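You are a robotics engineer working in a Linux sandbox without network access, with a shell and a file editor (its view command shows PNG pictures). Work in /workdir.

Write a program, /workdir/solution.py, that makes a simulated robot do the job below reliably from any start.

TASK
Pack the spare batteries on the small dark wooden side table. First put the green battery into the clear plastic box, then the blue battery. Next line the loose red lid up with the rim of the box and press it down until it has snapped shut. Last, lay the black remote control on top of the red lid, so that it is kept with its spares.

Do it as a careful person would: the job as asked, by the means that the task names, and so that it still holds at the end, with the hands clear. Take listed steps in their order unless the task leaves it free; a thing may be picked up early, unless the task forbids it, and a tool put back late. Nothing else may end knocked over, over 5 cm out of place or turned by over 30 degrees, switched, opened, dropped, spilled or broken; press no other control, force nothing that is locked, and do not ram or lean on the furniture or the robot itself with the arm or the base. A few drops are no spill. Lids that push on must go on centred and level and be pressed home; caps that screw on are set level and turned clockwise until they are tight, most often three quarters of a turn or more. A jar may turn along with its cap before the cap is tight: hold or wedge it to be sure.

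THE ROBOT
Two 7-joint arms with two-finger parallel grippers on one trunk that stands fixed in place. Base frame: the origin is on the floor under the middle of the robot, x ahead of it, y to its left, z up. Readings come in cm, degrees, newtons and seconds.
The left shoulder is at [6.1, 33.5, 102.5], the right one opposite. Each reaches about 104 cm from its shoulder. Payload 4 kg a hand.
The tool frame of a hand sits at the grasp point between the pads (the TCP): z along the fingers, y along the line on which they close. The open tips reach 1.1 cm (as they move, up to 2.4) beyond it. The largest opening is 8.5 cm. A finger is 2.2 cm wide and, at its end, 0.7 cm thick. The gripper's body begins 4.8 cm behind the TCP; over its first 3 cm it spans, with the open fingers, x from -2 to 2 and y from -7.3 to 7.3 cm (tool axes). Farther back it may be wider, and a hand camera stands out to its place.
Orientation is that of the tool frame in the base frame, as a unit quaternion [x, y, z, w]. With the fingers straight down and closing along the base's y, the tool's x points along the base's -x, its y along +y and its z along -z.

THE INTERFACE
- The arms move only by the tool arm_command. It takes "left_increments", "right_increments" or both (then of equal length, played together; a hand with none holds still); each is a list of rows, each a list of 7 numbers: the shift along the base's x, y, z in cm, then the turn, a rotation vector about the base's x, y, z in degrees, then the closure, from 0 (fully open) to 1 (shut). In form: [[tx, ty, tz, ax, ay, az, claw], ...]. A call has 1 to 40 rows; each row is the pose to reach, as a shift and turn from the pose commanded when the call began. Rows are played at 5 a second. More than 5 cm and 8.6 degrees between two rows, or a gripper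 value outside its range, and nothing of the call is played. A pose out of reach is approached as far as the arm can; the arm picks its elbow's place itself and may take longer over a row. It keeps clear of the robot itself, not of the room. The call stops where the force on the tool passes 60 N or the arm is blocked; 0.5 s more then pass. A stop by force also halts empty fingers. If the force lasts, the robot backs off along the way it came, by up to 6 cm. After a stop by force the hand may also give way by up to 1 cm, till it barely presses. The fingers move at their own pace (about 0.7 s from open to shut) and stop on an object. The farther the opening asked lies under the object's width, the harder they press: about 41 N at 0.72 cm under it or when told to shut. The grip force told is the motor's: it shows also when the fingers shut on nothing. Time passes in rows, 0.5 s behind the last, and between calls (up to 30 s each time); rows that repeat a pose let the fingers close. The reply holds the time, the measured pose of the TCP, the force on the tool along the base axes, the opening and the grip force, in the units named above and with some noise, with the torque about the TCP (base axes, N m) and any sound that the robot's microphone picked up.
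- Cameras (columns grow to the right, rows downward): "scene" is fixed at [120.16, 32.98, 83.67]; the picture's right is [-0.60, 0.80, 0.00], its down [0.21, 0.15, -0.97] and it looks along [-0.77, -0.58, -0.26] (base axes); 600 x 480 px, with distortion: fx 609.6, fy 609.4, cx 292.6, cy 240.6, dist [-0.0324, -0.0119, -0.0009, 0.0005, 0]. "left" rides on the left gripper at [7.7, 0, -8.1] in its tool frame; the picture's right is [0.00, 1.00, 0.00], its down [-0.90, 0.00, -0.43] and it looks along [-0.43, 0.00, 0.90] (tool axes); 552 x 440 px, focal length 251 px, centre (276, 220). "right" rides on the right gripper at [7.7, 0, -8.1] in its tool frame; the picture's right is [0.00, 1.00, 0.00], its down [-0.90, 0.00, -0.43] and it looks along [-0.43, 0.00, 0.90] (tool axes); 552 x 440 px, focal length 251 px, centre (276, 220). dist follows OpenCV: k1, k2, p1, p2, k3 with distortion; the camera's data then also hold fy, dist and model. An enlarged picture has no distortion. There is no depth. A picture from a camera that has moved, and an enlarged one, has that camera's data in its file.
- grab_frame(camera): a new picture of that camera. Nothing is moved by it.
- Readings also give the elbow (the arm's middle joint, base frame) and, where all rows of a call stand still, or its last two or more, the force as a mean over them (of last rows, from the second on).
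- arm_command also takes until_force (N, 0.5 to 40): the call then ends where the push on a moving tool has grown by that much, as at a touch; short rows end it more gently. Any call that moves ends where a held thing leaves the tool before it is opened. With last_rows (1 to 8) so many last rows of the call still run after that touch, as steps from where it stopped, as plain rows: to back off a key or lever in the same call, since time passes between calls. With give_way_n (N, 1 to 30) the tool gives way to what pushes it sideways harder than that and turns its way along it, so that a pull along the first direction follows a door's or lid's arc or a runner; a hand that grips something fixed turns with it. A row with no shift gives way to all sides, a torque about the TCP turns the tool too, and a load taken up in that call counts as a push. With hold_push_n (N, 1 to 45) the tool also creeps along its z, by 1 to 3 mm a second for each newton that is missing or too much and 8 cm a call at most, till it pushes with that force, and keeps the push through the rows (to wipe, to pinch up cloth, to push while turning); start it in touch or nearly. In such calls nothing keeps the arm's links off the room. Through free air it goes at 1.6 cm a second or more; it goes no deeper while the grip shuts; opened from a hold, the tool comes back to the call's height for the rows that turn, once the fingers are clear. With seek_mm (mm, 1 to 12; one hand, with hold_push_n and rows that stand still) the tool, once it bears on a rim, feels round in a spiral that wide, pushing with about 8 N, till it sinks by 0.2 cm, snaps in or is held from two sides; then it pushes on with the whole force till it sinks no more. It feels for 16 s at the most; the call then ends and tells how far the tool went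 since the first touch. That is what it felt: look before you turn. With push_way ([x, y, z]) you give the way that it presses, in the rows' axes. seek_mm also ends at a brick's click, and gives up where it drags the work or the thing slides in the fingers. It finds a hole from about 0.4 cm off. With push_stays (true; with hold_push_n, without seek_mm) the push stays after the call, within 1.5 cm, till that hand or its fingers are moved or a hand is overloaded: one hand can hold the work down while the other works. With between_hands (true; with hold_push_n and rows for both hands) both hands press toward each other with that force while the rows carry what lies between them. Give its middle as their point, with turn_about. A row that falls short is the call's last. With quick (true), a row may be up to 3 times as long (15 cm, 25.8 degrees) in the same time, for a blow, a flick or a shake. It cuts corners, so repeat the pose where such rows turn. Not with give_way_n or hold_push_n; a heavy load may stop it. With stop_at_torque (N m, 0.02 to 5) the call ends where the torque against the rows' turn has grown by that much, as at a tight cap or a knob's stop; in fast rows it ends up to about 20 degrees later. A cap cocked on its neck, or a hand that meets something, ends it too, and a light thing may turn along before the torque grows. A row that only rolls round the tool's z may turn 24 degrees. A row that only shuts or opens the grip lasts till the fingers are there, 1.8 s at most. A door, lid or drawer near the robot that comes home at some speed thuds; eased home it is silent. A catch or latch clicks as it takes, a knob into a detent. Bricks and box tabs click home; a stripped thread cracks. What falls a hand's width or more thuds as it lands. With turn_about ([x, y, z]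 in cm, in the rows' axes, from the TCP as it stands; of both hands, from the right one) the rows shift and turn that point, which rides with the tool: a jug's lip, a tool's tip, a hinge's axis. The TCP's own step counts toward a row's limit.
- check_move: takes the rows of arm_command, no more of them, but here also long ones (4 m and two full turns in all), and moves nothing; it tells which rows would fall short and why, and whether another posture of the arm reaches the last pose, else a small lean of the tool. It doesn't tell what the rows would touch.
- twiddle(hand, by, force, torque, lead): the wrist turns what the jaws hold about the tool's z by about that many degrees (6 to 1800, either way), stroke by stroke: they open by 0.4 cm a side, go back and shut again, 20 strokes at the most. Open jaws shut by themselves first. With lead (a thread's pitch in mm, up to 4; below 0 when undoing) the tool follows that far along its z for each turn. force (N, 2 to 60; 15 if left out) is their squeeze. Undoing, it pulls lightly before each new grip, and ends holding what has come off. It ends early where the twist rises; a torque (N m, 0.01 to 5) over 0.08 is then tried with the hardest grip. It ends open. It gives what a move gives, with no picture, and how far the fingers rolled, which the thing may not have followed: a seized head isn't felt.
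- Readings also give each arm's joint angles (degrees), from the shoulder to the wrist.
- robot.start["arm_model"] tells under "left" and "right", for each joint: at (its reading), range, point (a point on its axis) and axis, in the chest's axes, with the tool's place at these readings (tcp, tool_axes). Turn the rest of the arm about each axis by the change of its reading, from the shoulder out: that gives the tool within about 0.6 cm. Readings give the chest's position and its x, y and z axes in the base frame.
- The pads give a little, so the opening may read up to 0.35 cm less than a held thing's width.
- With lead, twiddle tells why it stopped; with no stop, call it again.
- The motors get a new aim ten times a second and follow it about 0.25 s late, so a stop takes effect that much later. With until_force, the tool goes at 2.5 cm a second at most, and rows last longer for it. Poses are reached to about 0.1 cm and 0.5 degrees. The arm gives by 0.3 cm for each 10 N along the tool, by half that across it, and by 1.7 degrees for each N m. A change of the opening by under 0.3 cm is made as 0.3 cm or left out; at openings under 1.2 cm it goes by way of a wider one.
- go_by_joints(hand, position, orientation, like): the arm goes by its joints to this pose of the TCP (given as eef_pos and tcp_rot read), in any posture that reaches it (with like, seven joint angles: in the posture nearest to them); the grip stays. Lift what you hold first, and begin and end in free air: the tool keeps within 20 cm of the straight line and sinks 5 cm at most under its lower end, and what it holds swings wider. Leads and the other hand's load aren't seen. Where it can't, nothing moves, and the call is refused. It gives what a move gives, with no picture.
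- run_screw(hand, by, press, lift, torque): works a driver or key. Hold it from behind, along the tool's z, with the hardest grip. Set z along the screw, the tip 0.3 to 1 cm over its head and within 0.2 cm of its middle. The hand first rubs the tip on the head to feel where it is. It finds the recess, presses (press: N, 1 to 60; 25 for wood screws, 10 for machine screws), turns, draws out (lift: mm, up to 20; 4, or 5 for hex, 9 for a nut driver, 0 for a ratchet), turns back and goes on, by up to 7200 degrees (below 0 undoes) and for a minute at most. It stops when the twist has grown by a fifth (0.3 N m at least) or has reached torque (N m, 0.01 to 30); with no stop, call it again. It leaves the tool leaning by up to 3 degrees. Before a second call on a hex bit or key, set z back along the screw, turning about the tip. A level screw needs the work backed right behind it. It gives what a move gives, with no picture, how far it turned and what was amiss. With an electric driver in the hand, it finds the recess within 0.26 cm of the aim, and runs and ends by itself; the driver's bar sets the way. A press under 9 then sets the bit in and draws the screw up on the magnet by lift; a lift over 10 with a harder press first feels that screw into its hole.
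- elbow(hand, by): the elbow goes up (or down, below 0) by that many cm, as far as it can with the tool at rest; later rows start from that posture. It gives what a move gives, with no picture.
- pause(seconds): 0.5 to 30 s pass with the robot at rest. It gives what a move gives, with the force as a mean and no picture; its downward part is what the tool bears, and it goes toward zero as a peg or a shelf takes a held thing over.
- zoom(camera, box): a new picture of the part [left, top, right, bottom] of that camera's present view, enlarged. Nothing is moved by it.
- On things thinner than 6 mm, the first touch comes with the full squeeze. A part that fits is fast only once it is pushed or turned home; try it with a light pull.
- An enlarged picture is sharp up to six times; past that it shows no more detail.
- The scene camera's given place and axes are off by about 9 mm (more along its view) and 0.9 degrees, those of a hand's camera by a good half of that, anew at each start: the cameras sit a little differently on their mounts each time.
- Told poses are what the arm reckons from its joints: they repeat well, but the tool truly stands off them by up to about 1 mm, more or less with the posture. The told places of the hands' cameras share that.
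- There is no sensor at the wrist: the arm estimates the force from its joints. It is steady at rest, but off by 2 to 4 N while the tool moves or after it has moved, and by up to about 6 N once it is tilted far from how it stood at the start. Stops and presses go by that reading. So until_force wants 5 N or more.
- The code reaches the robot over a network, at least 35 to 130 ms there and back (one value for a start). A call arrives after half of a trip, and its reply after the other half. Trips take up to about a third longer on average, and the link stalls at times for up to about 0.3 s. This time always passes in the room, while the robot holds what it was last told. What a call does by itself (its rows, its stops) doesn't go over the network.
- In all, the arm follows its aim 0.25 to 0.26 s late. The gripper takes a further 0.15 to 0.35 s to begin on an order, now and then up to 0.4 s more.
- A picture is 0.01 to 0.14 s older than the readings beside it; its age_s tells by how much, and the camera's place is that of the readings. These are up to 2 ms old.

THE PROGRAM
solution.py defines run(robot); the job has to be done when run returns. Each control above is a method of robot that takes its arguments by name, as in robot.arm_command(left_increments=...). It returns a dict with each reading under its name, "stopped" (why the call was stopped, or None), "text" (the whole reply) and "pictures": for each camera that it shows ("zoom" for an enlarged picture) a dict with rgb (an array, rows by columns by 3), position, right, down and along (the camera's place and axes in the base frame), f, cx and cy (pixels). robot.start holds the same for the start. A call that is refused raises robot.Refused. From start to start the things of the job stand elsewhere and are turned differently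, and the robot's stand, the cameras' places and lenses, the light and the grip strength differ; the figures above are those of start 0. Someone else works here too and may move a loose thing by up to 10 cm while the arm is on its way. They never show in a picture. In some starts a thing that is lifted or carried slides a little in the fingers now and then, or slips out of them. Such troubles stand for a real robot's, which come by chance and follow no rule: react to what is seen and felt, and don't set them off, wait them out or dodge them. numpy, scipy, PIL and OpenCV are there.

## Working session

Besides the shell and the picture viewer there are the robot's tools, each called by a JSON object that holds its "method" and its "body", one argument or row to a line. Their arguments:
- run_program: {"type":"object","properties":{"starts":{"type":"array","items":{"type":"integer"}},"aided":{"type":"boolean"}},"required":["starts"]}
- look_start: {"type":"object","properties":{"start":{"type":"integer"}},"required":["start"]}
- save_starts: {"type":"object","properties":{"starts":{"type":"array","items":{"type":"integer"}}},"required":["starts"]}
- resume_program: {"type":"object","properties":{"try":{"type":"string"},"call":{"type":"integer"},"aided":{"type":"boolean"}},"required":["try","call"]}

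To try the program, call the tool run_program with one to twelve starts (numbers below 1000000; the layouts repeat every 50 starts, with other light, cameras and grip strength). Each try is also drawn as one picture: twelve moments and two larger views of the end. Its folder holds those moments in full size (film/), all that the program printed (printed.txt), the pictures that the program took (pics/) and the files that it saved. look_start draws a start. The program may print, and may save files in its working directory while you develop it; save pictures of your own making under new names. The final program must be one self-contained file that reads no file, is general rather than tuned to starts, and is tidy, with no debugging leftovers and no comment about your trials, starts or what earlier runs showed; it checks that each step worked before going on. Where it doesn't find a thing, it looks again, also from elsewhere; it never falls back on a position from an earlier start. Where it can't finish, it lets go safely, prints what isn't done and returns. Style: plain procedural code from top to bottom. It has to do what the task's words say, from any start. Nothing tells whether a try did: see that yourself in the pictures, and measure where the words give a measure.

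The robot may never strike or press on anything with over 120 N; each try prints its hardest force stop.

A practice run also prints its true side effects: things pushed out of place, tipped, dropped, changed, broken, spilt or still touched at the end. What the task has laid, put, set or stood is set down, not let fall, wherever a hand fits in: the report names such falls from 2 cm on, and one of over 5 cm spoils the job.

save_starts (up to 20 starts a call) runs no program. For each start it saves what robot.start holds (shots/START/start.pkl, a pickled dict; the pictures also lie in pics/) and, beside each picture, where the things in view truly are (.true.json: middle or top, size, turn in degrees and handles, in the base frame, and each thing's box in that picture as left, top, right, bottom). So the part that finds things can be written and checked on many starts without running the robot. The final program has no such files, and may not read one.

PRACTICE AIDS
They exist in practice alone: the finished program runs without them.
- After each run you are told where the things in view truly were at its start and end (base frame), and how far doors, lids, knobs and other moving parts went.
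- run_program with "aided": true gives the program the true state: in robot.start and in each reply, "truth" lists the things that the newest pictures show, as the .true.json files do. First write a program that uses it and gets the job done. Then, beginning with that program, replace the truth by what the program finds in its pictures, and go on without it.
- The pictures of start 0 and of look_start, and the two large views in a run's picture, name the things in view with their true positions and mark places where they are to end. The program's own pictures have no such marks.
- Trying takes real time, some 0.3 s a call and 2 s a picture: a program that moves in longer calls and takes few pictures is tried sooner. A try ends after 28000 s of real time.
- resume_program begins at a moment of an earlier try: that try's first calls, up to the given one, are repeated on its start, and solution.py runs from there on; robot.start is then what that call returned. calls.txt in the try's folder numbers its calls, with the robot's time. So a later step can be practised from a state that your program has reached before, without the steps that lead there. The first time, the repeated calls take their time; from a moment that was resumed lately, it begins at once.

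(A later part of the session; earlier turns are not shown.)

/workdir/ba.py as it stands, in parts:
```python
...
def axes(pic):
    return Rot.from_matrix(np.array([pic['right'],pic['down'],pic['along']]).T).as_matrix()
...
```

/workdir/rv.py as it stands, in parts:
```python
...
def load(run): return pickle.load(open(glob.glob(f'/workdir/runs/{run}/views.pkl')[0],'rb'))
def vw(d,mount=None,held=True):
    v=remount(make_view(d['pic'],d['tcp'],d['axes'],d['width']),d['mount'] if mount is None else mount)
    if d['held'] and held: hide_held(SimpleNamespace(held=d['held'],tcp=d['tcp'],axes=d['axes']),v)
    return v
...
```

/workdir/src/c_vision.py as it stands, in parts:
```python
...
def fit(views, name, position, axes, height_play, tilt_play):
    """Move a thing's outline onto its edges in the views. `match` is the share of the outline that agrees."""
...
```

View /workdir/pics/b.png

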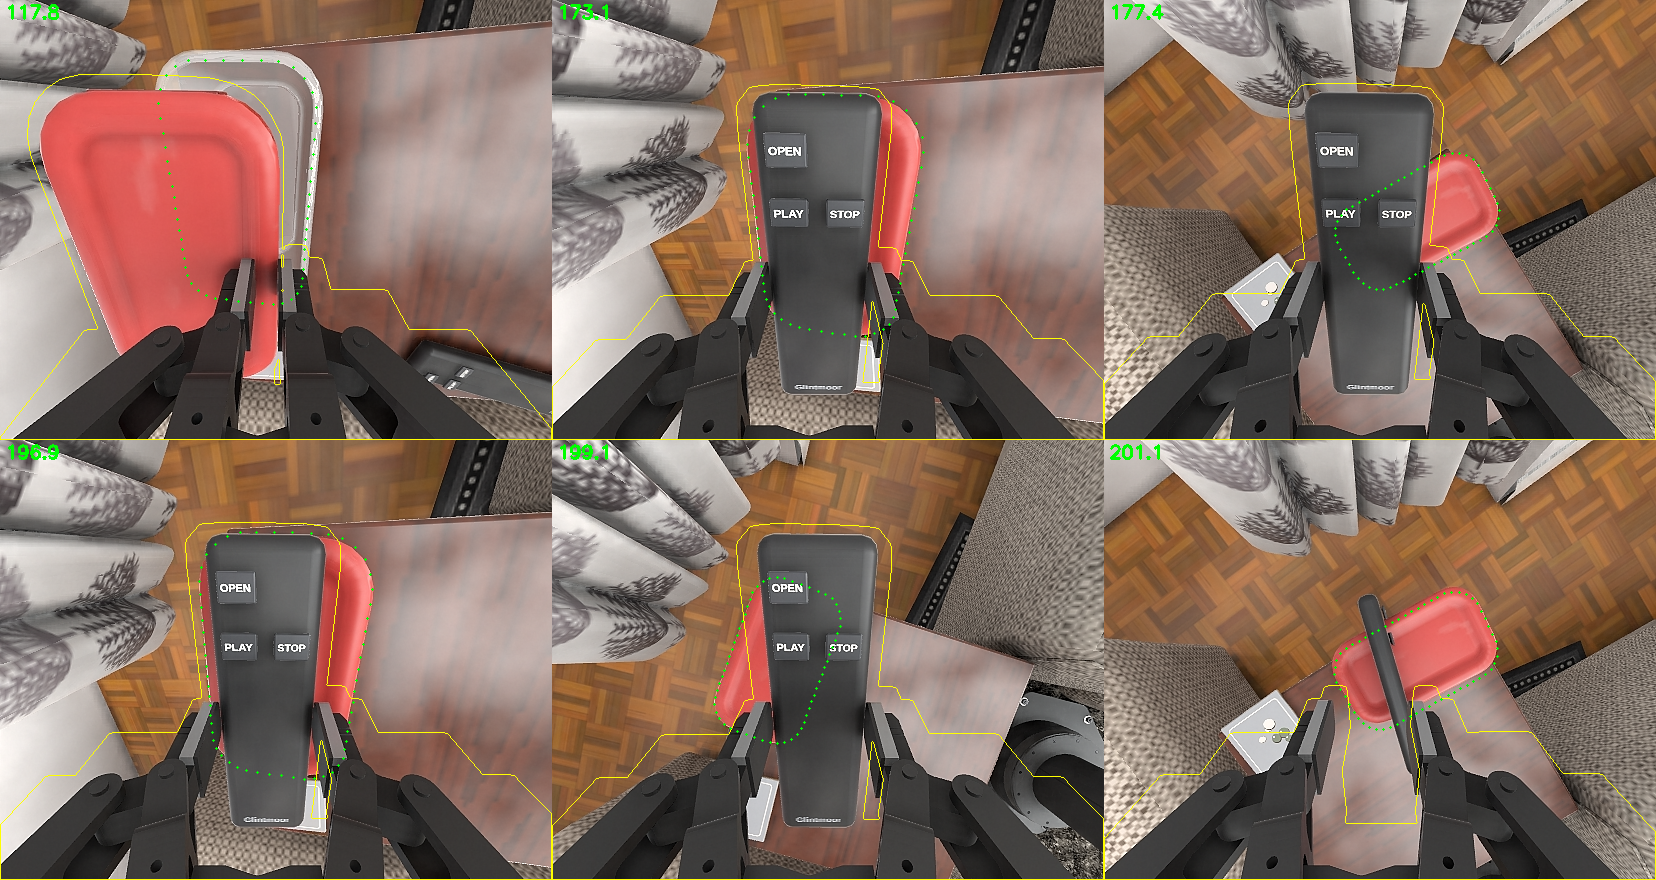

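```bash
cd /workdir && cat > bx.py <<'E'
from rv import *
for run in ('020_start0','020_start4','020_start18'):
  for d in load(run):
    if d['held'] and d['held'].name in('remote','lid'):
        h=d['held']; v=vw(d,held=False)
        th=fit([v],h.name,d['tcp']+d['axes']@h.position,d['axes']@h.axes,1,8)
        print(run,d['t'],h.name,(th.position-d['tcp'])@d['axes'],h.position,Rotation.from_matrix(h.axes.T@d['axes'].T@th.axes).as_rotvec(degrees=True),round(th.match,2), 'true',(d['truth'][h.name][0]-d['tcp'])@d['axes'])
E
python bx.py; for s in 4 18; do grep -v '^ *[0-9.]* *\. ' runs/020_start$s/log.txt | sed -n '/put_lid_on/,$p' | cut -c1-150| head -50; done
```

```text
020_start0 117.8 lid [-0.05 -4.21  2.07] [-0.   -4.3   2.04] [ 0.79 -0.7   0.23] 1.0 true [-0.06 -4.37  2.1 ]
020_start0 173.1 remote [0.04 0.1  1.06] [-0.    0.    0.65] [ 0.21 -0.67  0.31] 1.0 true [-0.06 -0.07  1.19]
020_start0 175.3 remote [-0.02  0.06  1.01] [-0.    0.    0.65] [ 0.33 -0.28  0.39] 1.0 true [ 0.14 -0.    1.18]
020_start0 177.4 remote [-0.01  0.13  0.98] [-0.    0.    0.65] [-0.2  -1.17  0.49] 1.0 true [ 0.18 -0.03  1.18]
020_start0 181.1 remote [-0.05  0.1   1.35] [-0.    0.    0.65] [ 0.58 -1.21  0.43] 1.0 true [-0.17 -0.09  1.38]
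020_start0 183.3 remote [-0.08  0.05  1.37] [-0.    0.    0.65] [ 0.67 -0.94  0.41] 1.0 true [ 0.17 -0.02  1.47]
020_start0 185.4 remote [0.01 0.05 1.31] [-0.    0.    0.65] [ 0.2  -1.75  0.53] 1.0 true [ 0.22 -0.    1.5 ]
020_start0 189.1 remote [-0.07  0.07  1.38] [-0.    0.    0.65] [ 0.5  -1.25  0.57] 1.0 true [-0.24 -0.17  1.49]
020_start0 191.1 remote [-0.17  0.01  1.39] [-0.    0.    0.65] [ 0.74 -0.77  0.51] 1.0 true [0.04 0.01 1.58]
020_start0 193.2 remote [-0.03  0.08  1.37] [-0.    0.    0.65] [ 0.29 -1.86  0.52] 1.0 true [0.16 0.02 1.57]
020_start0 196.9 remote [-0.07  0.06  1.59] [-0.    0.    0.65] [ 0.46 -1.73  0.46] 1.0 true [-0.2  -0.18  1.73]
020_start0 199.1 remote [-0.03  0.09  1.6 ] [-0.    0.    0.65] [ 0.66 -1.34  0.33] 1.0 true [0.14 0.01 1.8 ]
020_start4 108.1 lid [-0.14 -4.29  1.98] [-0.   -4.3   2.04] [-0.14 -0.33  0.37] 1.0 true [-0.02 -4.42  2.02]
020_start4 179.4 remote [-0.04  0.03  0.54] [-0.    0.    0.65] [ 0.29  0.22 -0.02] 1.0 true [-0.14 -0.    0.7 ]
020_start4 181.5 remote [-0.05 -0.1   0.73] [-0.    0.    0.65] [5.42 1.97 0.17] 0.96 true [ 0.15 -0.    0.85]
020_start4 183.4 remote [-0.04 -0.01  0.58] [-0.    0.    0.65] [0.55 0.47 0.13] 0.99 true [0.16 0.02 0.8 ]
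020_start4 186.7 remote [-0.03  0.02  0.61] [-0.    0.    0.65] [ 0.43  0.22 -0.05] 1.0 true [-0.06  0.02  0.72]
020_start4 189.4 remote [-0.05 -0.02  0.62] [-0.    0.    0.65] [2.46 0.99 0.13] 1.0 true [ 0.19 -0.04  0.75]
020_start4 191.1 remote [-0.03  0.01  0.61] [-0.    0.    0.65] [0.71 0.48 0.13] 1.0 true [0.22 0.01 0.8 ]
020_start4 193.2 remote [-0.02  0.02  0.57] [-0.    0.    0.65] [0.38 0.41 0.09] 1.0 true [-0.03  0.02  0.72]
020_start18 179.1 lid [-0.03  4.26  2.02] [0.   4.3  2.04] [-0.59  0.02 -0.38] 1.0 true [0.18 4.49 1.96]
020_start18 233.4 remote [ 0.12 -0.04  1.39] [-0.    0.    0.65] [ 0.31 -2.11 -0.29] 1.0 true [-0.07 -0.23  1.25]
020_start18 235.6 remote [0.04 0.02 1.48] [-0.    0.    0.65] [ 0.   -1.67 -0.2 ] 1.0 true [ 0.13 -0.05  1.4 ]
020_start18 237.7 remote [0.   0.01 1.48] [-0.    0.    0.65] [ 0.06 -2.14 -0.22] 1.0 true [ 0.23 -0.18  1.42]
020_start18 241.1 remote [ 0.06 -0.06  1.33] [-0.    0.    0.65] [ 0.41 -1.88 -0.14] 1.0 true [-0.16 -0.25  1.29]
020_start18 247.8 remote [0.07 0.03 1.49] [-0.    0.    0.65] [ 0.53 -0.09 -0.39] 1.0 true [-0.1  -0.17  1.48]
020_start18 249.8 remote [ 0.1  -0.06  1.43] [-0.    0.    0.65] [ 1.08  0.18 -0.28] 1.0 true [ 0.29 -0.09  1.39]
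020_start18 252.0 remote [0.06 0.12 1.45] [-0.    0.    0.65] [ 0.23 -0.44 -0.14] 1.0 true [ 0.26 -0.09  1.4 ]
020_start18 255.5 remote [0.11 0.03 1.45] [-0.    0.    0.65] [ 0.54  0.03 -0.22] 1.0 true [-0.1  -0.19  1.41]
  82.7 > put_lid_on
  82.7  > draw_box_nearer
  82.7   < plan_pinch cost 1.25 [ 48.76 -15.18  51.79] [91.  1.  1.] open 2.2 (0.0s)
  82.7  > find lid
  86.3   < locate lid [ 52.71 -15.    49.76] yaw 90.7 tilt 1.1 m 1.00 ERR [ 0.01 -0.    0.11] 0.7 (tilt 0) (0.2s)
  86.3   < locate box [ 70.5  -15.3   53.08] yaw 79.8 tilt 0.0 m 0.98 ERR [ 0.1   0.2  -0.02] 0.8 (tilt 0) (0.1s)
  86.3  > pinch_lid
  86.3   < plan_pinch cost 1.37 [ 48.66 -15.05  51.8 ] [91.  0.  0.] open 2.2 (0.0s)
  88.9   < locate lid [ 52.63 -15.03  49.76] yaw 90.8 tilt 0.7 m 1.00 ERR [-0.07 -0.03  0.11] 0.8 (tilt 0) (0.1s)
  95.8   < plan_pinch cost 1.09 [ 48.58 -15.09  51.72] [91.  0.  0.] open 2.2 (0.0s)
  97.3   < locate lid [ 52.69 -14.96  49.71] yaw 91.1 tilt 1.1 m 1.00 ERR [-0.01  0.04  0.06] 1.1 (tilt 0) (0.1s)
 105.3  > seat_lid
 108.1   < locate box [ 70.38 -15.45  53.08] yaw 80.1 tilt 0.0 m 1.00 ERR [-0.02  0.05 -0.02] 1.1 (tilt 0) (0.1s)
 119.1  > find lid
 122.5   < locate lid [ 70.81 -15.6   53.98] yaw 80.2 tilt 3.0 m 1.00 ERR [0.01 0.1  0.03] 1.2 (tilt 0) (0.1s)
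 122.5  > nudge_lid
 133.2  > find lid
 137.7   < locate lid [ 69.39 -15.49  54.06] yaw 80.7 tilt 2.3 m 1.00 ERR [-0.11  0.11  0.11] 0.7 (tilt 0) (0.1s)
 137.7 > snap_lid
 140.3  < locate lid [ 69.53 -15.55  54.03] yaw 80.6 tilt 0.8 m 1.00 ERR [0.03 0.05 0.08] 0.6 (tilt 0) (0.1s)
 155.6 > lay_remote
 155.6  > find remote
 160.2   < locate remote [50.94  5.18 49.25] yaw 174.0 tilt 0.0 m 0.78 ERR [-0.36  0.08  0.45] 1.0 (tilt 0) (0.2s)
 160.2  > take remote
 160.2   < plan_grip cost 0.37 [50.94  5.18 49.89] [174.   0.   0.] open 6.8 (0.1s)
 163.8   < locate remote [51.32  5.1  49.12] yaw 174.0 tilt 0.0 m 0.86 ERR [0.02 0.   0.32] 1.0 (tilt 0) (0.1s)
 175.1  > put lid
 175.1   < plan_onto_lid cost 0.44 [ 69.53 -15.55  56.48] [-99.   0.   0.] open 6.2 (0.0s)
 179.4   < locate None (0.1s)
 179.4   > find lid
 183.4    < locate lid [ 69.77 -15.44  54.01] yaw 80.6 tilt 0.2 m 0.71 ERR [0.07 0.06 0.26] 0.6 (tilt 0) (0.2s)
 183.4    < locate None (0.4s)
 183.4    < locate None (0.4s)
 183.4    < locate lid [ 69.12 -15.67  54.82] yaw 80.6 tilt 18.8 m 0.71 ERR [-0.58 -0.17  1.07] 0.6 (tilt 0) (0.3s)
 183.4   < plan_onto_lid cost 0.10 [ 69.77 -15.44  56.46] [-99.   0.   0.] open 6.2 (0.0s)
 186.7   < locate None (0.1s)
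 186.7   > find lid
 191.1    < locate lid [ 69.65 -15.43  53.97] yaw 80.6 tilt 3.6 m 0.78 ERR [-0.05  0.07  0.22] 0.6 (tilt 0) (0.2s)
 191.1   < plan_onto_lid cost 0.10 [ 69.65 -15.43  56.42] [-99.   0.   0.] open 6.2 (0.0s)
 193.2   < locate lid [ 69.7  -15.43  53.97] yaw 80.5 tilt 0.0 m 0.55 ERR [0.   0.07 0.22] 0.5 (tilt 0) (0.1s)
 200.9  > find remote
 203.6   < locate remote [ 69.81 -15.6   55.46] yaw 80.1 tilt 0.0 m 1.00 ERR [ 0.11 -0.   -0.14] 0.1 (tilt 0) (0.1s)
 203.6 end {'box': (array([ 69.7, -15.5,  53.1]), -100.0, 0), 'remote': (array([ 69.7, -15.6,  55.6]), 80.0, 0), 'lid': (array([ 69.7 , -15.5 ,  53.75
  85.9 > put_lid_on
  85.9  > draw_box_nearer
  85.9   < plan_pinch None (0.0s)
  85.9   < plan_pinch None (0.0s)
  85.9   < plan_pinch None (0.0s)
  85.9   < plan_pinch None (0.0s)
  85.9   < plan_pinch None (0.0s)
  85.9   < plan_pinch cost 1.36 [ 59.53 -15.11  51.66] [-91.  -0.   0.] open 2.2 (0.0s)
  88.9   < locate box [ 81.96 -20.93  52.96] yaw 107.8 tilt 0.0 m 1.00 ERR [ 0.06 -0.23 -0.14] -0.2 (tilt 0) (0.1s)
  95.3   > find box
  99.0    < locate box [ 81.51 -21.    52.89] yaw 108.0 tilt 0.0 m 1.00 ERR [ 0.01 -0.2  -0.21] -1.0 (tilt 0) (0.1s)
  99.0   < plan_pinch None (0.0s)
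  99.0   < plan_pinch None (0.0s)
  99.0   < plan_pinch None (0.0s)
  99.0   < plan_pinch None (0.0s)
  99.0   < plan_pinch cost 1.38 [ 59.53 -15.11  51.66] [-91.  -0.   0.] open 2.2 (0.0s)
 102.6   < locate box [ 81.48 -20.98  52.97] yaw 108.0 tilt 0.0 m 1.00 ERR [-0.02 -0.18 -0.13] -1.0 (tilt 0) (0.1s)
 109.2   > find box
 113.2    < locate box [ 81.04 -21.21  52.92] yaw 106.6 tilt 0.0 m 1.00 ERR [ 0.04 -0.21 -0.18] -0.4 (tilt 0) (0.1s)
 113.2   < plan_pinch None (0.0s)
 113.2   < plan_pinch None (0.0s)
 113.2   < plan_pinch None (0.0s)
 113.2   < plan_pinch cost 1.33 [ 59.53 -15.11  51.66] [-91.  -0.   0.] open 2.2 (0.0s)
 117.2   < locate box [ 81.01 -21.31  52.98] yaw 106.4 tilt 0.0 m 1.00 ERR [ 0.01 -0.31 -0.12] -0.6 (tilt 0) (0.1s)
 127.8   > find box
 130.7    < locate box [ 78.68 -20.77  52.9 ] yaw 114.0 tilt 0.0 m 1.00 ERR [ 0.08 -0.17 -0.2 ] -0.0 (tilt 0) (0.1s)
 130.7  > find lid
 133.7   < locate lid [ 63.59 -15.11  49.52] yaw 89.5 tilt 0.2 m 1.00 ERR [-0.01 -0.11 -0.13] -0.5 (tilt 0) (0.1s)
 133.7   < locate box [ 78.64 -20.83  52.99] yaw 114.0 tilt 0.0 m 0.96 ERR [ 0.04 -0.23 -0.11] 0.0 (tilt 0) (0.1s)
 133.7  > pinch_lid
 133.7   < plan_pinch cost 0.72 [ 59.54 -15.07  51.56] [-91.   0.   0.] open 2.2 (0.0s)
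 137.1   < locate lid [ 63.58 -15.18  49.56] yaw 89.3 tilt 1.1 m 1.00 ERR [-0.02 -0.18 -0.09] -0.7 (tilt 0) (0.1s)
 143.6   < plan_pinch cost 0.31 [ 59.53 -15.14  51.8 ] [-91.   0.   0.] open 2.2 (0.0s)
 145.4   < locate lid [ 63.75 -15.2   49.71] yaw 89.9 tilt 1.8 m 1.00 ERR [ 0.05 -0.2   0.06] -0.1 (tilt 0) (0.1s)
 153.8  > find lid
 157.1   < locate lid [ 64.78 -15.23  49.64] yaw 86.6 tilt 1.0 m 1.00 ERR [-0.02 -0.13 -0.01] -0.4 (tilt 0) (0.1s)
 157.1   < locate box [ 78.63 -20.85  52.99] yaw 113.9 tilt 0.0 m 0.99 ERR [ 0.03 -0.25 -0.11] -0.1 (tilt 0) (0.1s)
 157.1  > pinch_lid
 157.1   < plan_pinch cost 0.45 [ 60.73 -14.99  51.68] [-93.   0.   0.] open 2.2 (0.0s)
 159.2   < locate lid [ 64.76 -15.31  49.6 ] yaw 86.6 tilt 0.2 m 1.00 ERR [-0.04 -0.21 -0.05] -0.4 (tilt 0) (0.1s)
 166.2   < plan_pinch cost 0.34 [ 60.72 -15.07  51.7 ] [-93.   0.   0.] open 2.2 (0.0s)
 167.9   < locate lid [ 64.81 -15.34  49.65] yaw 86.8 tilt 0.7 m 1.00 ERR [ 0.01 -0.24 -0.  ] -0.2 (tilt 0) (0.1s)
 176.3  > seat_lid
 179.1   < locate box [ 78.67 -20.81  52.99] yaw 113.9 tilt 0.0 m 0.91 ERR [ 0.07 -0.21 -0.11] -0.1 (tilt 0) (0.2s)
 191.1  > find lid
 194.7   < locate lid [ 79.04 -20.52  53.84] yaw 113.9 tilt 0.2 m 1.00 ERR [ 0.04 -0.12 -0.11] -0.1 (tilt 0) (0.2s)
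 194.7 > snap_lid
 196.6  < locate lid [ 79.   -20.54  53.84] yaw 113.9 tilt 0.4 m 1.00 ERR [ 0.   -0.14 -0.11] -0.1 (tilt 0) (0.1s)
 212.4 > lay_remote
 212.4  > find remote
```

```bash
cd /workdir && ls && cat build.sh && cat src/a_head.py src/b_geom.py src/c_vision.py
```

```text
__pycache__
ba.py
build.sh
bx.py
cams.py
crop.py
dev_tail.py
devlib.py
exp.py
gm.py
kin.py
mont.py
pics
pt.py
rect.py
reg.py
runs
rv.py
sheet.py
shots
solution.py
src
start0
summ.py
truths.py
views_fixed.pkl
vt.py
#!/bin/bash
cd /workdir; cat src/[a-f]_*.py > solution.py; [ "$1" = final ] || cat dev_tail.py >> solution.py; python -m py_compile solution.py && wc -l solution.py
"""Pack two batteries into a clear box, snap its lid shut and lay the remote control on top.

The right arm does the job, guided by its hand camera. Units: cm, degrees, newtons.
"""
from itertools import combinations, product
from types import SimpleNamespace

import cv2
import numpy as np
from scipy.optimize import least_squares
from scipy.spatial.transform import Rotation

UP = np.array([0.0, 0.0, 1.0])

# The things, as rounded slabs. A thing's x axis is its long one and its position is the middle of its top.
# outline: length, width and corner radius of what the camera follows; depths: how far under the top that
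# outline runs on the sides turned away from the camera and on those that face it.
SHAPES = {
    "green": dict(outline=(3.8, 1.45, 0.2), depths=(0.7, 0.7), size=(5.0, 1.4, 1.4)),
    "blue": dict(outline=(3.8, 1.45, 0.2), depths=(0.7, 0.7), size=(5.0, 1.4, 1.4)),
    "remote": dict(outline=(16.85, 4.65, 0.75), depths=(0.44, 1.33), size=(17.0, 4.8, 1.8)),
    "lid": dict(outline=(16.95, 9.77, 3.0), depths=(0.18, 1.76), size=(17.6, 9.8, 2.7)),
    "box": dict(outline=(15.78, 8.58, 2.4), depths=(0.21, 0.35), size=(16.4, 9.2, 6.1)),
}
BATTERIES = ("green", "blue")
TITLES = {"green": "green battery", "blue": "blue battery", "remote": "remote", "lid": "lid", "box": "box"}
BOX_FLOOR = 0.3                            # above the table
LID_RECESS = 0.42                          # the lid's middle lies this far under its top
LID_SEATED = 0.8                           # the top of a seated lid, above the rim of the box
PINCH = np.array([0.0, -4.05, 2.04])       # the TCP astride the lid's raised border, in the lid's frame
SKIRT_EDGE = np.array([0.0, -4.65, -1.71])  # the lower edge of the lid on that side

# The right arm and its hand.
SHOULDER = np.array([6.0, -33.0, 102.5])
UPPER_ARM, FOREARM, HAND, WRIST_REACH = 42.07, 31.44, 30.95, 72.0
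WIDEST = 8.53
CAMERA, SIGHT = np.array([7.7, 0.0, -8.1]), np.array([-0.43, 0.0, 0.903])
HAND_BLOCKS = [((-3.8, 3.8), (-3.8, 3.8), (-25, -9)), ((-5.8, 9.5), (-1.4, 1.4), (-12, -8.5)),
               ((-3.8, 7.8), (-4.7, 4.7), (-16.5, -14))]
LEFT_HAND_PARKED = np.array([38.0, 30.0, 93.0])

WORK_AREA = np.array([66.0, -11.0, 47.0])  # where the camera starts looking for the things
TRAVEL_HEIGHT = 12.4                       # of the TCP above the table
TRIES = 6


class Unfinished(Exception):
    """The job can't be carried on."""


# ---------------------------------------------------------------- geometry

def turn(yaw, pitch=0.0, roll=0.0):
    return Rotation.from_euler("ZYX", [yaw, pitch, roll], degrees=True).as_matrix()


def tool_axes(angles):
    """The tool frame for (yaw, pitch, roll); all zero is fingers down, camera toward the robot."""
    return turn(*angles) * [-1, 1, -1]


def yaw_of(axes):
    return np.degrees(np.arctan2(axes[1, 0], axes[0, 0]))


def tilt_of(axes):
    return np.degrees(np.arccos(min(1.0, axes[2, 2])))


def unit(v):
    return v / np.linalg.norm(v, axis=-1, keepdims=True)


def outline(length, width, radius, gap):
    """Points, about `gap` apart, and outward normals of a rounded rectangle."""
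    a, b = length / 2 - radius, width / 2 - radius
    spread = lambda span: (np.arange(n := max(1, round(span / gap))) + 0.5) / n
    quarter = [(a, b * t, 0) for t in spread(b)] + [(a * t, b, 90) for t in spread(a)]
    quarter += [(a, b, 90 * t) for t in spread(radius * np.pi / 2)]
    x, y, angle = np.array(quarter).T
    normals = np.c_[np.cos(np.radians(angle)), np.sin(np.radians(angle)), 0 * x]
    points = np.c_[x, y, 0 * x] + radius * normals
    mirrors = [(1, 1, 1), (-1, 1, 1), (-1, -1, 1), (1, -1, 1)]
    return np.vstack([points * m for m in mirrors]), np.vstack([normals * m for m in mirrors])


def tip_length(opening):
    """How far the finger tips reach beyond the TCP."""
    return np.sqrt(5.715 ** 2 - (opening / 2 - 0.49) ** 2) - 3.29


def finger_blocks(opening):
    """Both fingers with their links, as (x, y, z) ranges in the tool frame."""
    h, e = opening / 2, tip_length(opening)
    half = [((-1.1, 1.1), (h, h + 0.7), (e - 3.75, e)),
            ((-0.75, 0.75), (h, h + 1.4), (e - 4.2, e - 0.6)),
            ((-1.9, 1.9), (h - 0.3, h + 3.0), (e - 5.7, e - 4.1)),
            ((-1.9, 1.9), (h, (h + 10.0) / 2), (-6.0, e - 5.7)),
            ((-2.0, 2.0), (0.0, 7.0), (-9.0, -6.0)),
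            ((-2.0, 2.0), (0.0, 4.2), (-6.0, -4.8))]
    return half + [(x, (-y[1], -y[0]), z) for x, y, z in half]


# ---------------------------------------------------------------- vision

def project(view, points):
    """Pixel columns and rows of points in the base frame."""
    local = (points - view.origin) @ view.axes
    return view.centre + view.f * local[..., :2] / np.maximum(local[..., 2:], 0.1)


def sample(view, picture, points):
    """The values of one of a view's pictures at a 2D array of points; zero outside."""
    return cv2.remap(picture, project(view, points).astype(np.float32), None, cv2.INTER_LINEAR)


def hide(view, corners):
    """Mark what lies behind a convex body as not seen."""
    hull = cv2.convexHull(np.clip(project(view, corners), -9000, 9000).astype(np.int32))
    cv2.fillConvexPoly(view.seen, hull, 0.0)
    cv2.polylines(view.seen, [hull], True, 0.0, 9)


def make_view(picture, tcp, axes, opening):
    """A picture with its camera, a mask of what the fingers leave free, and a channel for each thing."""
    camera = Rotation.from_matrix(np.array([picture["right"], picture["down"], picture["along"]]).T)
    rgb = cv2.GaussianBlur(picture["rgb"].astype(np.float32), (0, 0), 0.6)
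    view = SimpleNamespace(origin=np.array(picture["position"], float), axes=camera.as_matrix(), f=picture["f"],
                           centre=np.array([picture["cx"], picture["cy"]]) - 0.5, rgb=picture["rgb"],
                           seen=np.ones(rgb.shape[:2], np.float32))
    for block in finger_blocks(opening):
        hide(view, tcp + np.array(list(product(*block))) @ axes.T)
    r, g, b = cv2.split(rgb)
    level = rgb.max(axis=2)
    view.channel = {
        "green": np.clip((g - np.maximum(r, b)) / (level + 30) / 0.25, -0.2, 1),
        "blue": np.clip((b - np.maximum(r, g)) / (level + 30) / 0.3, 0, 1),
        "lid": np.clip((r - g - np.maximum(g - b, 0) - 35) / 75, -0.2, 1),
        "remote": -np.log(r + 20) - 2 * np.maximum(r - g, -15) / (level + 20),
        "box": np.log(rgb.min(axis=2) + 20),
    }
    return view


def remount(view, mount):
    """Correct a view's camera by a shift and a turn, both in its own axes."""
    view.origin = view.origin + view.axes @ mount[:3]
    view.axes = view.axes @ Rotation.from_rotvec(mount[3:], degrees=True).as_matrix()
    return view


def calibrate(views):
    """How the camera really sits on the hand, from features of the room that are shared between views."""
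    found = []
    for view in views:
        grey = cv2.createCLAHE(2.0, (6, 6)).apply(cv2.cvtColor(view.rgb, cv2.COLOR_RGB2GRAY))
        sift = cv2.SIFT_create(3000, contrastThreshold=0.02, enable_precise_upscale=True)
        keys, marks = sift.detectAndCompute(grey, view.seen.astype(np.uint8))
        rays = np.c_[(np.array([key.pt for key in keys]) - view.centre) / view.f, np.ones(len(keys))]
        found.append((rays, np.sqrt(marks / marks.sum(axis=1, keepdims=True))))
    pairs = []
    for i, j in combinations(range(len(views)), 2):
        unlike = 1 - found[i][1] @ found[j][1].T
        best, two = unlike.argmin(axis=1), np.partition(unlike, 1, axis=1)
        good = (unlike.argmin(axis=0)[best] == np.arange(len(best))) & (two[:, 0] < 0.64 * two[:, 1])
        pairs.append(np.c_[np.tile([i, j], (good.sum(), 1)), found[i][0][good], found[j][0][best[good]]])
    pairs = np.vstack(pairs)
    first, second = pairs[:, :2].astype(int).T
    all_axes, all_origins = np.array([v.axes for v in views]), np.array([v.origin for v in views])

    def meet(mount):
        axes = all_axes @ Rotation.from_rotvec(mount[3:], degrees=True).as_matrix()
        origins = all_origins + all_axes @ mount[:3]
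        u = np.einsum("nij,nj->ni", axes[first], pairs[:, 2:5])
        v = np.einsum("nij,nj->ni", axes[second], pairs[:, 5:8])
        base, across = origins[second] - origins[first], np.cross(u, v)
        s, t = ((np.cross(base, w) * across).sum(axis=1) / (across ** 2).sum(axis=1) for w in (v, u))
        miss = (base * unit(across)).sum(axis=1) / np.hypot(s, t) * views[0].f
        return miss, (np.minimum(s, t) > 12) & (s < 200)

    mount = np.zeros(6)
    for gate in (12.0, 4.0, 1.2):
        miss, ahead = meet(mount)
        good = ahead & (abs(miss) < gate)
        mount = least_squares(lambda m: np.r_[meet(m)[0][good], 0.6 * m], mount, loss="soft_l1", f_scale=gate / 4).x
    return mount


def plan_view(views, name, middle, span, cell):
    """A thing's channel on a level square of cells round `middle`, averaged over the views that see it."""
    steps = np.arange(-span, span, cell)
    points = middle + np.stack(np.meshgrid(steps, steps, [0.0]), axis=-1)[:, :, 0]
    total, count = 0.0, 0.0
    for view in views:
        value, seen = sample(view, view.channel[name], points), sample(view, view.seen, points)
        if name in ("box", "remote"):
            around = cv2.GaussianBlur(value, (0, 0), (0.6 if name == "box" else 1.2) / cell)
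            value, seen = np.clip((value - around) / 0.1, -1, 1), cv2.erode(seen, np.ones((5, 5)))
        total, count = total + value * seen, count + seen
    return points, total / np.maximum(count, (len(views) + 1) / 2)


def search(views, name, middle, span, cell=0.25):
    """The few places and yaws within `span` of `middle`, and level with it, that fit a thing's outline best."""
    length, width, radius = SHAPES[name]["outline"]
    sunk = np.mean(SHAPES[name]["depths"]) * UP
    points, values = plan_view(views, name, middle - sunk, span + length / 2 + 2, cell)
    steps = np.arange(-(n := int((np.hypot(length, width) / 2 + 1.5) / cell)), n + 1) * cell
    grid = np.stack(np.meshgrid(steps, steps), axis=-1)
    yaws, scores = range(0, 180, 4 if length > 6 else 10), []
    for yaw in yaws:
        beyond = abs(grid @ turn(yaw)[:2, :2]) - [length / 2 - radius, width / 2 - radius]
        outside = np.linalg.norm(np.maximum(beyond, 0), axis=2) + np.minimum(beyond.max(axis=2), 0) - radius
        weight = np.where(beyond[..., 0] > beyond[..., 1], 2.0, 1.0)
        band = lambda low, high: (part := weight * (low < outside) * (outside < high)) / part.sum()
        pattern = band(-0.22, 0.22) if name == "box" else band(-1.2, 0.0) - band(0.3, 1.2)
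        scores.append(cv2.filter2D(values, -1, pattern.astype(np.float32)))
    score = np.max(scores, axis=0) * (np.linalg.norm(points + sunk - middle, axis=2) < span)
    peaks = np.argwhere((score == cv2.dilate(score, np.ones((7, 7)))) & (score > max(0.2, 0.75 * score.max())))
    peaks = sorted(map(tuple, peaks), key=lambda peak: -score[peak])[:4]
    return [(points[peak] + sunk, yaws[np.argmax([s[peak] for s in scores])]) for peak in peaks]


def edges(view, name, position, axes, reach):
    """Look across a thing's outline for its edge (for the box: the bright line of its rim).

    Gives the outline's points in the thing's frame, for each the plane through the camera and the edge
    found, and how clear that edge is.
    """
    shape = SHAPES[name]
    points, normals = outline(*shape["outline"], 0.3)
    if name == "lid":
        clear_of_tabs = abs(points[:, 1]) > 2.7
        points, normals = points[clear_of_tabs], normals[clear_of_tabs]
    facing = (((view.origin - position) @ axes - points) * normals).sum(axis=1) > 0
    points = points - np.outer(np.take(shape["depths"], facing), UP)
    spots, outward = position + points @ axes.T, normals @ axes.T
    along = np.cross(axes[:, 2], outward)
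    steps = np.arange(-reach - 0.6, reach + 0.61, 0.04)
    lines = spots[:, None] + steps[:, None] * outward[:, None]
    profile = np.mean([sample(view, view.channel[name], lines + d * along[:, None]) for d in (-0.1, 0, 0.1)], axis=0)
    x = np.linspace(-0.6, 0.6, 31)
    if name == "box":
        kernel = (1 - (x / 0.22) ** 2) * np.exp(-0.5 * (x / 0.22) ** 2)
        kernel -= kernel.mean()
        kernel *= 6 / kernel[kernel > 0].sum()
    else:
        kernel = -x * np.exp(-0.5 * (x / 0.09) ** 2)
        kernel /= kernel[kernel > 0].sum()
    response = cv2.filter2D(profile, -1, kernel[None].astype(np.float32))[:, 15:-15]
    steps, rows = steps[15:-15], np.arange(len(points))
    peak = (response * (1 - 0.4 * (steps / reach) ** 2))[:, 1:-1].argmax(axis=1) + 1
    before, clarity, after = (response[rows, peak + d] for d in (-1, 0, 1))
    offset = steps[peak] + 0.02 * np.clip((after - before) / np.maximum(2 * clarity - before - after, 1e-6), -1, 1)
    planes = unit(np.cross(spots + offset[:, None] * outward - view.origin, along))
    seen = sample(view, view.seen, lines[:, 8:-8]).min(axis=1) > 0.99
    return points[seen], planes[seen], np.clip(clarity[seen] / 0.5, 0, 1)


def fit(views, name, position, axes, height_play, tilt_play):
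    """Move a thing's outline onto its edges in the views. `match` is the share of the outline that agrees."""
    change = np.zeros(6)
    stiffness = 0.1 / np.array([5, 5, height_play, tilt_play, tilt_play, 30])
    moved = lambda c: (position + c[:3], Rotation.from_rotvec(c[3:], degrees=True).as_matrix() @ axes)
    for reach in (2.0, 1.4, 1.0, 0.6, 0.3, 0.3)[0 if tilt_play > 5 else 2:]:
        found = [edges(view, name, *moved(change), reach) for view in views]
        points, planes, weights = (np.concatenate(part) for part in zip(*found))
        origins = np.concatenate([np.tile(view.origin, (len(f[0]), 1)) for view, f in zip(views, found)])

        def misses(c):
            at, turned = moved(c)
            return ((at + points @ turned.T - origins) * planes).sum(axis=1)

        for _ in range(4):
            trust = weights / np.sqrt(1 + (misses(change) / (reach / 3)) ** 2)
            change = least_squares(lambda c: np.r_[misses(c) * trust, c * stiffness], change).x
    agree = (abs(misses(change)) < 0.15) & (weights > 0.4)
    whole = len(views) * len(outline(*SHAPES[name]["outline"], 0.3)[0])
    thing = SimpleNamespace(name=name, match=agree.sum() / max(len(agree), 0.35 * whole))
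    thing.position, thing.axes = moved(change)
    return thing


def locate(views, name, middle, span, height_play=0.05, tilt_play=0.05):
    """A thing within `span` of `middle` and at about that height, or None."""
    fits = [fit(views, name, position, turn(yaw), height_play, tilt_play)
            for position, yaw in search(views, name, middle, span)]
    thing = max(fits, key=lambda one: one.match, default=None)
    if thing is None or thing.match < 0.55:
        return None
    if name in BATTERIES:
        # The outline is that of the coloured sleeve; the bare metal end lies to the brighter side.
        ends = np.array([[(side * x, y, -0.5) for x in (2.2, 2.5, 2.8) for y in (-0.3, 0, 0.3)] for side in (1, -1)])
        ends = thing.position + ends @ thing.axes.T
        lead = sum(np.subtract(*sample(view, view.channel["box"], ends).mean(axis=1))
                   * sample(view, view.seen, ends).min() for view in views)
        thing.position = thing.position + 0.62 * np.sign(lead) * thing.axes[:, 0]
    return thing
```

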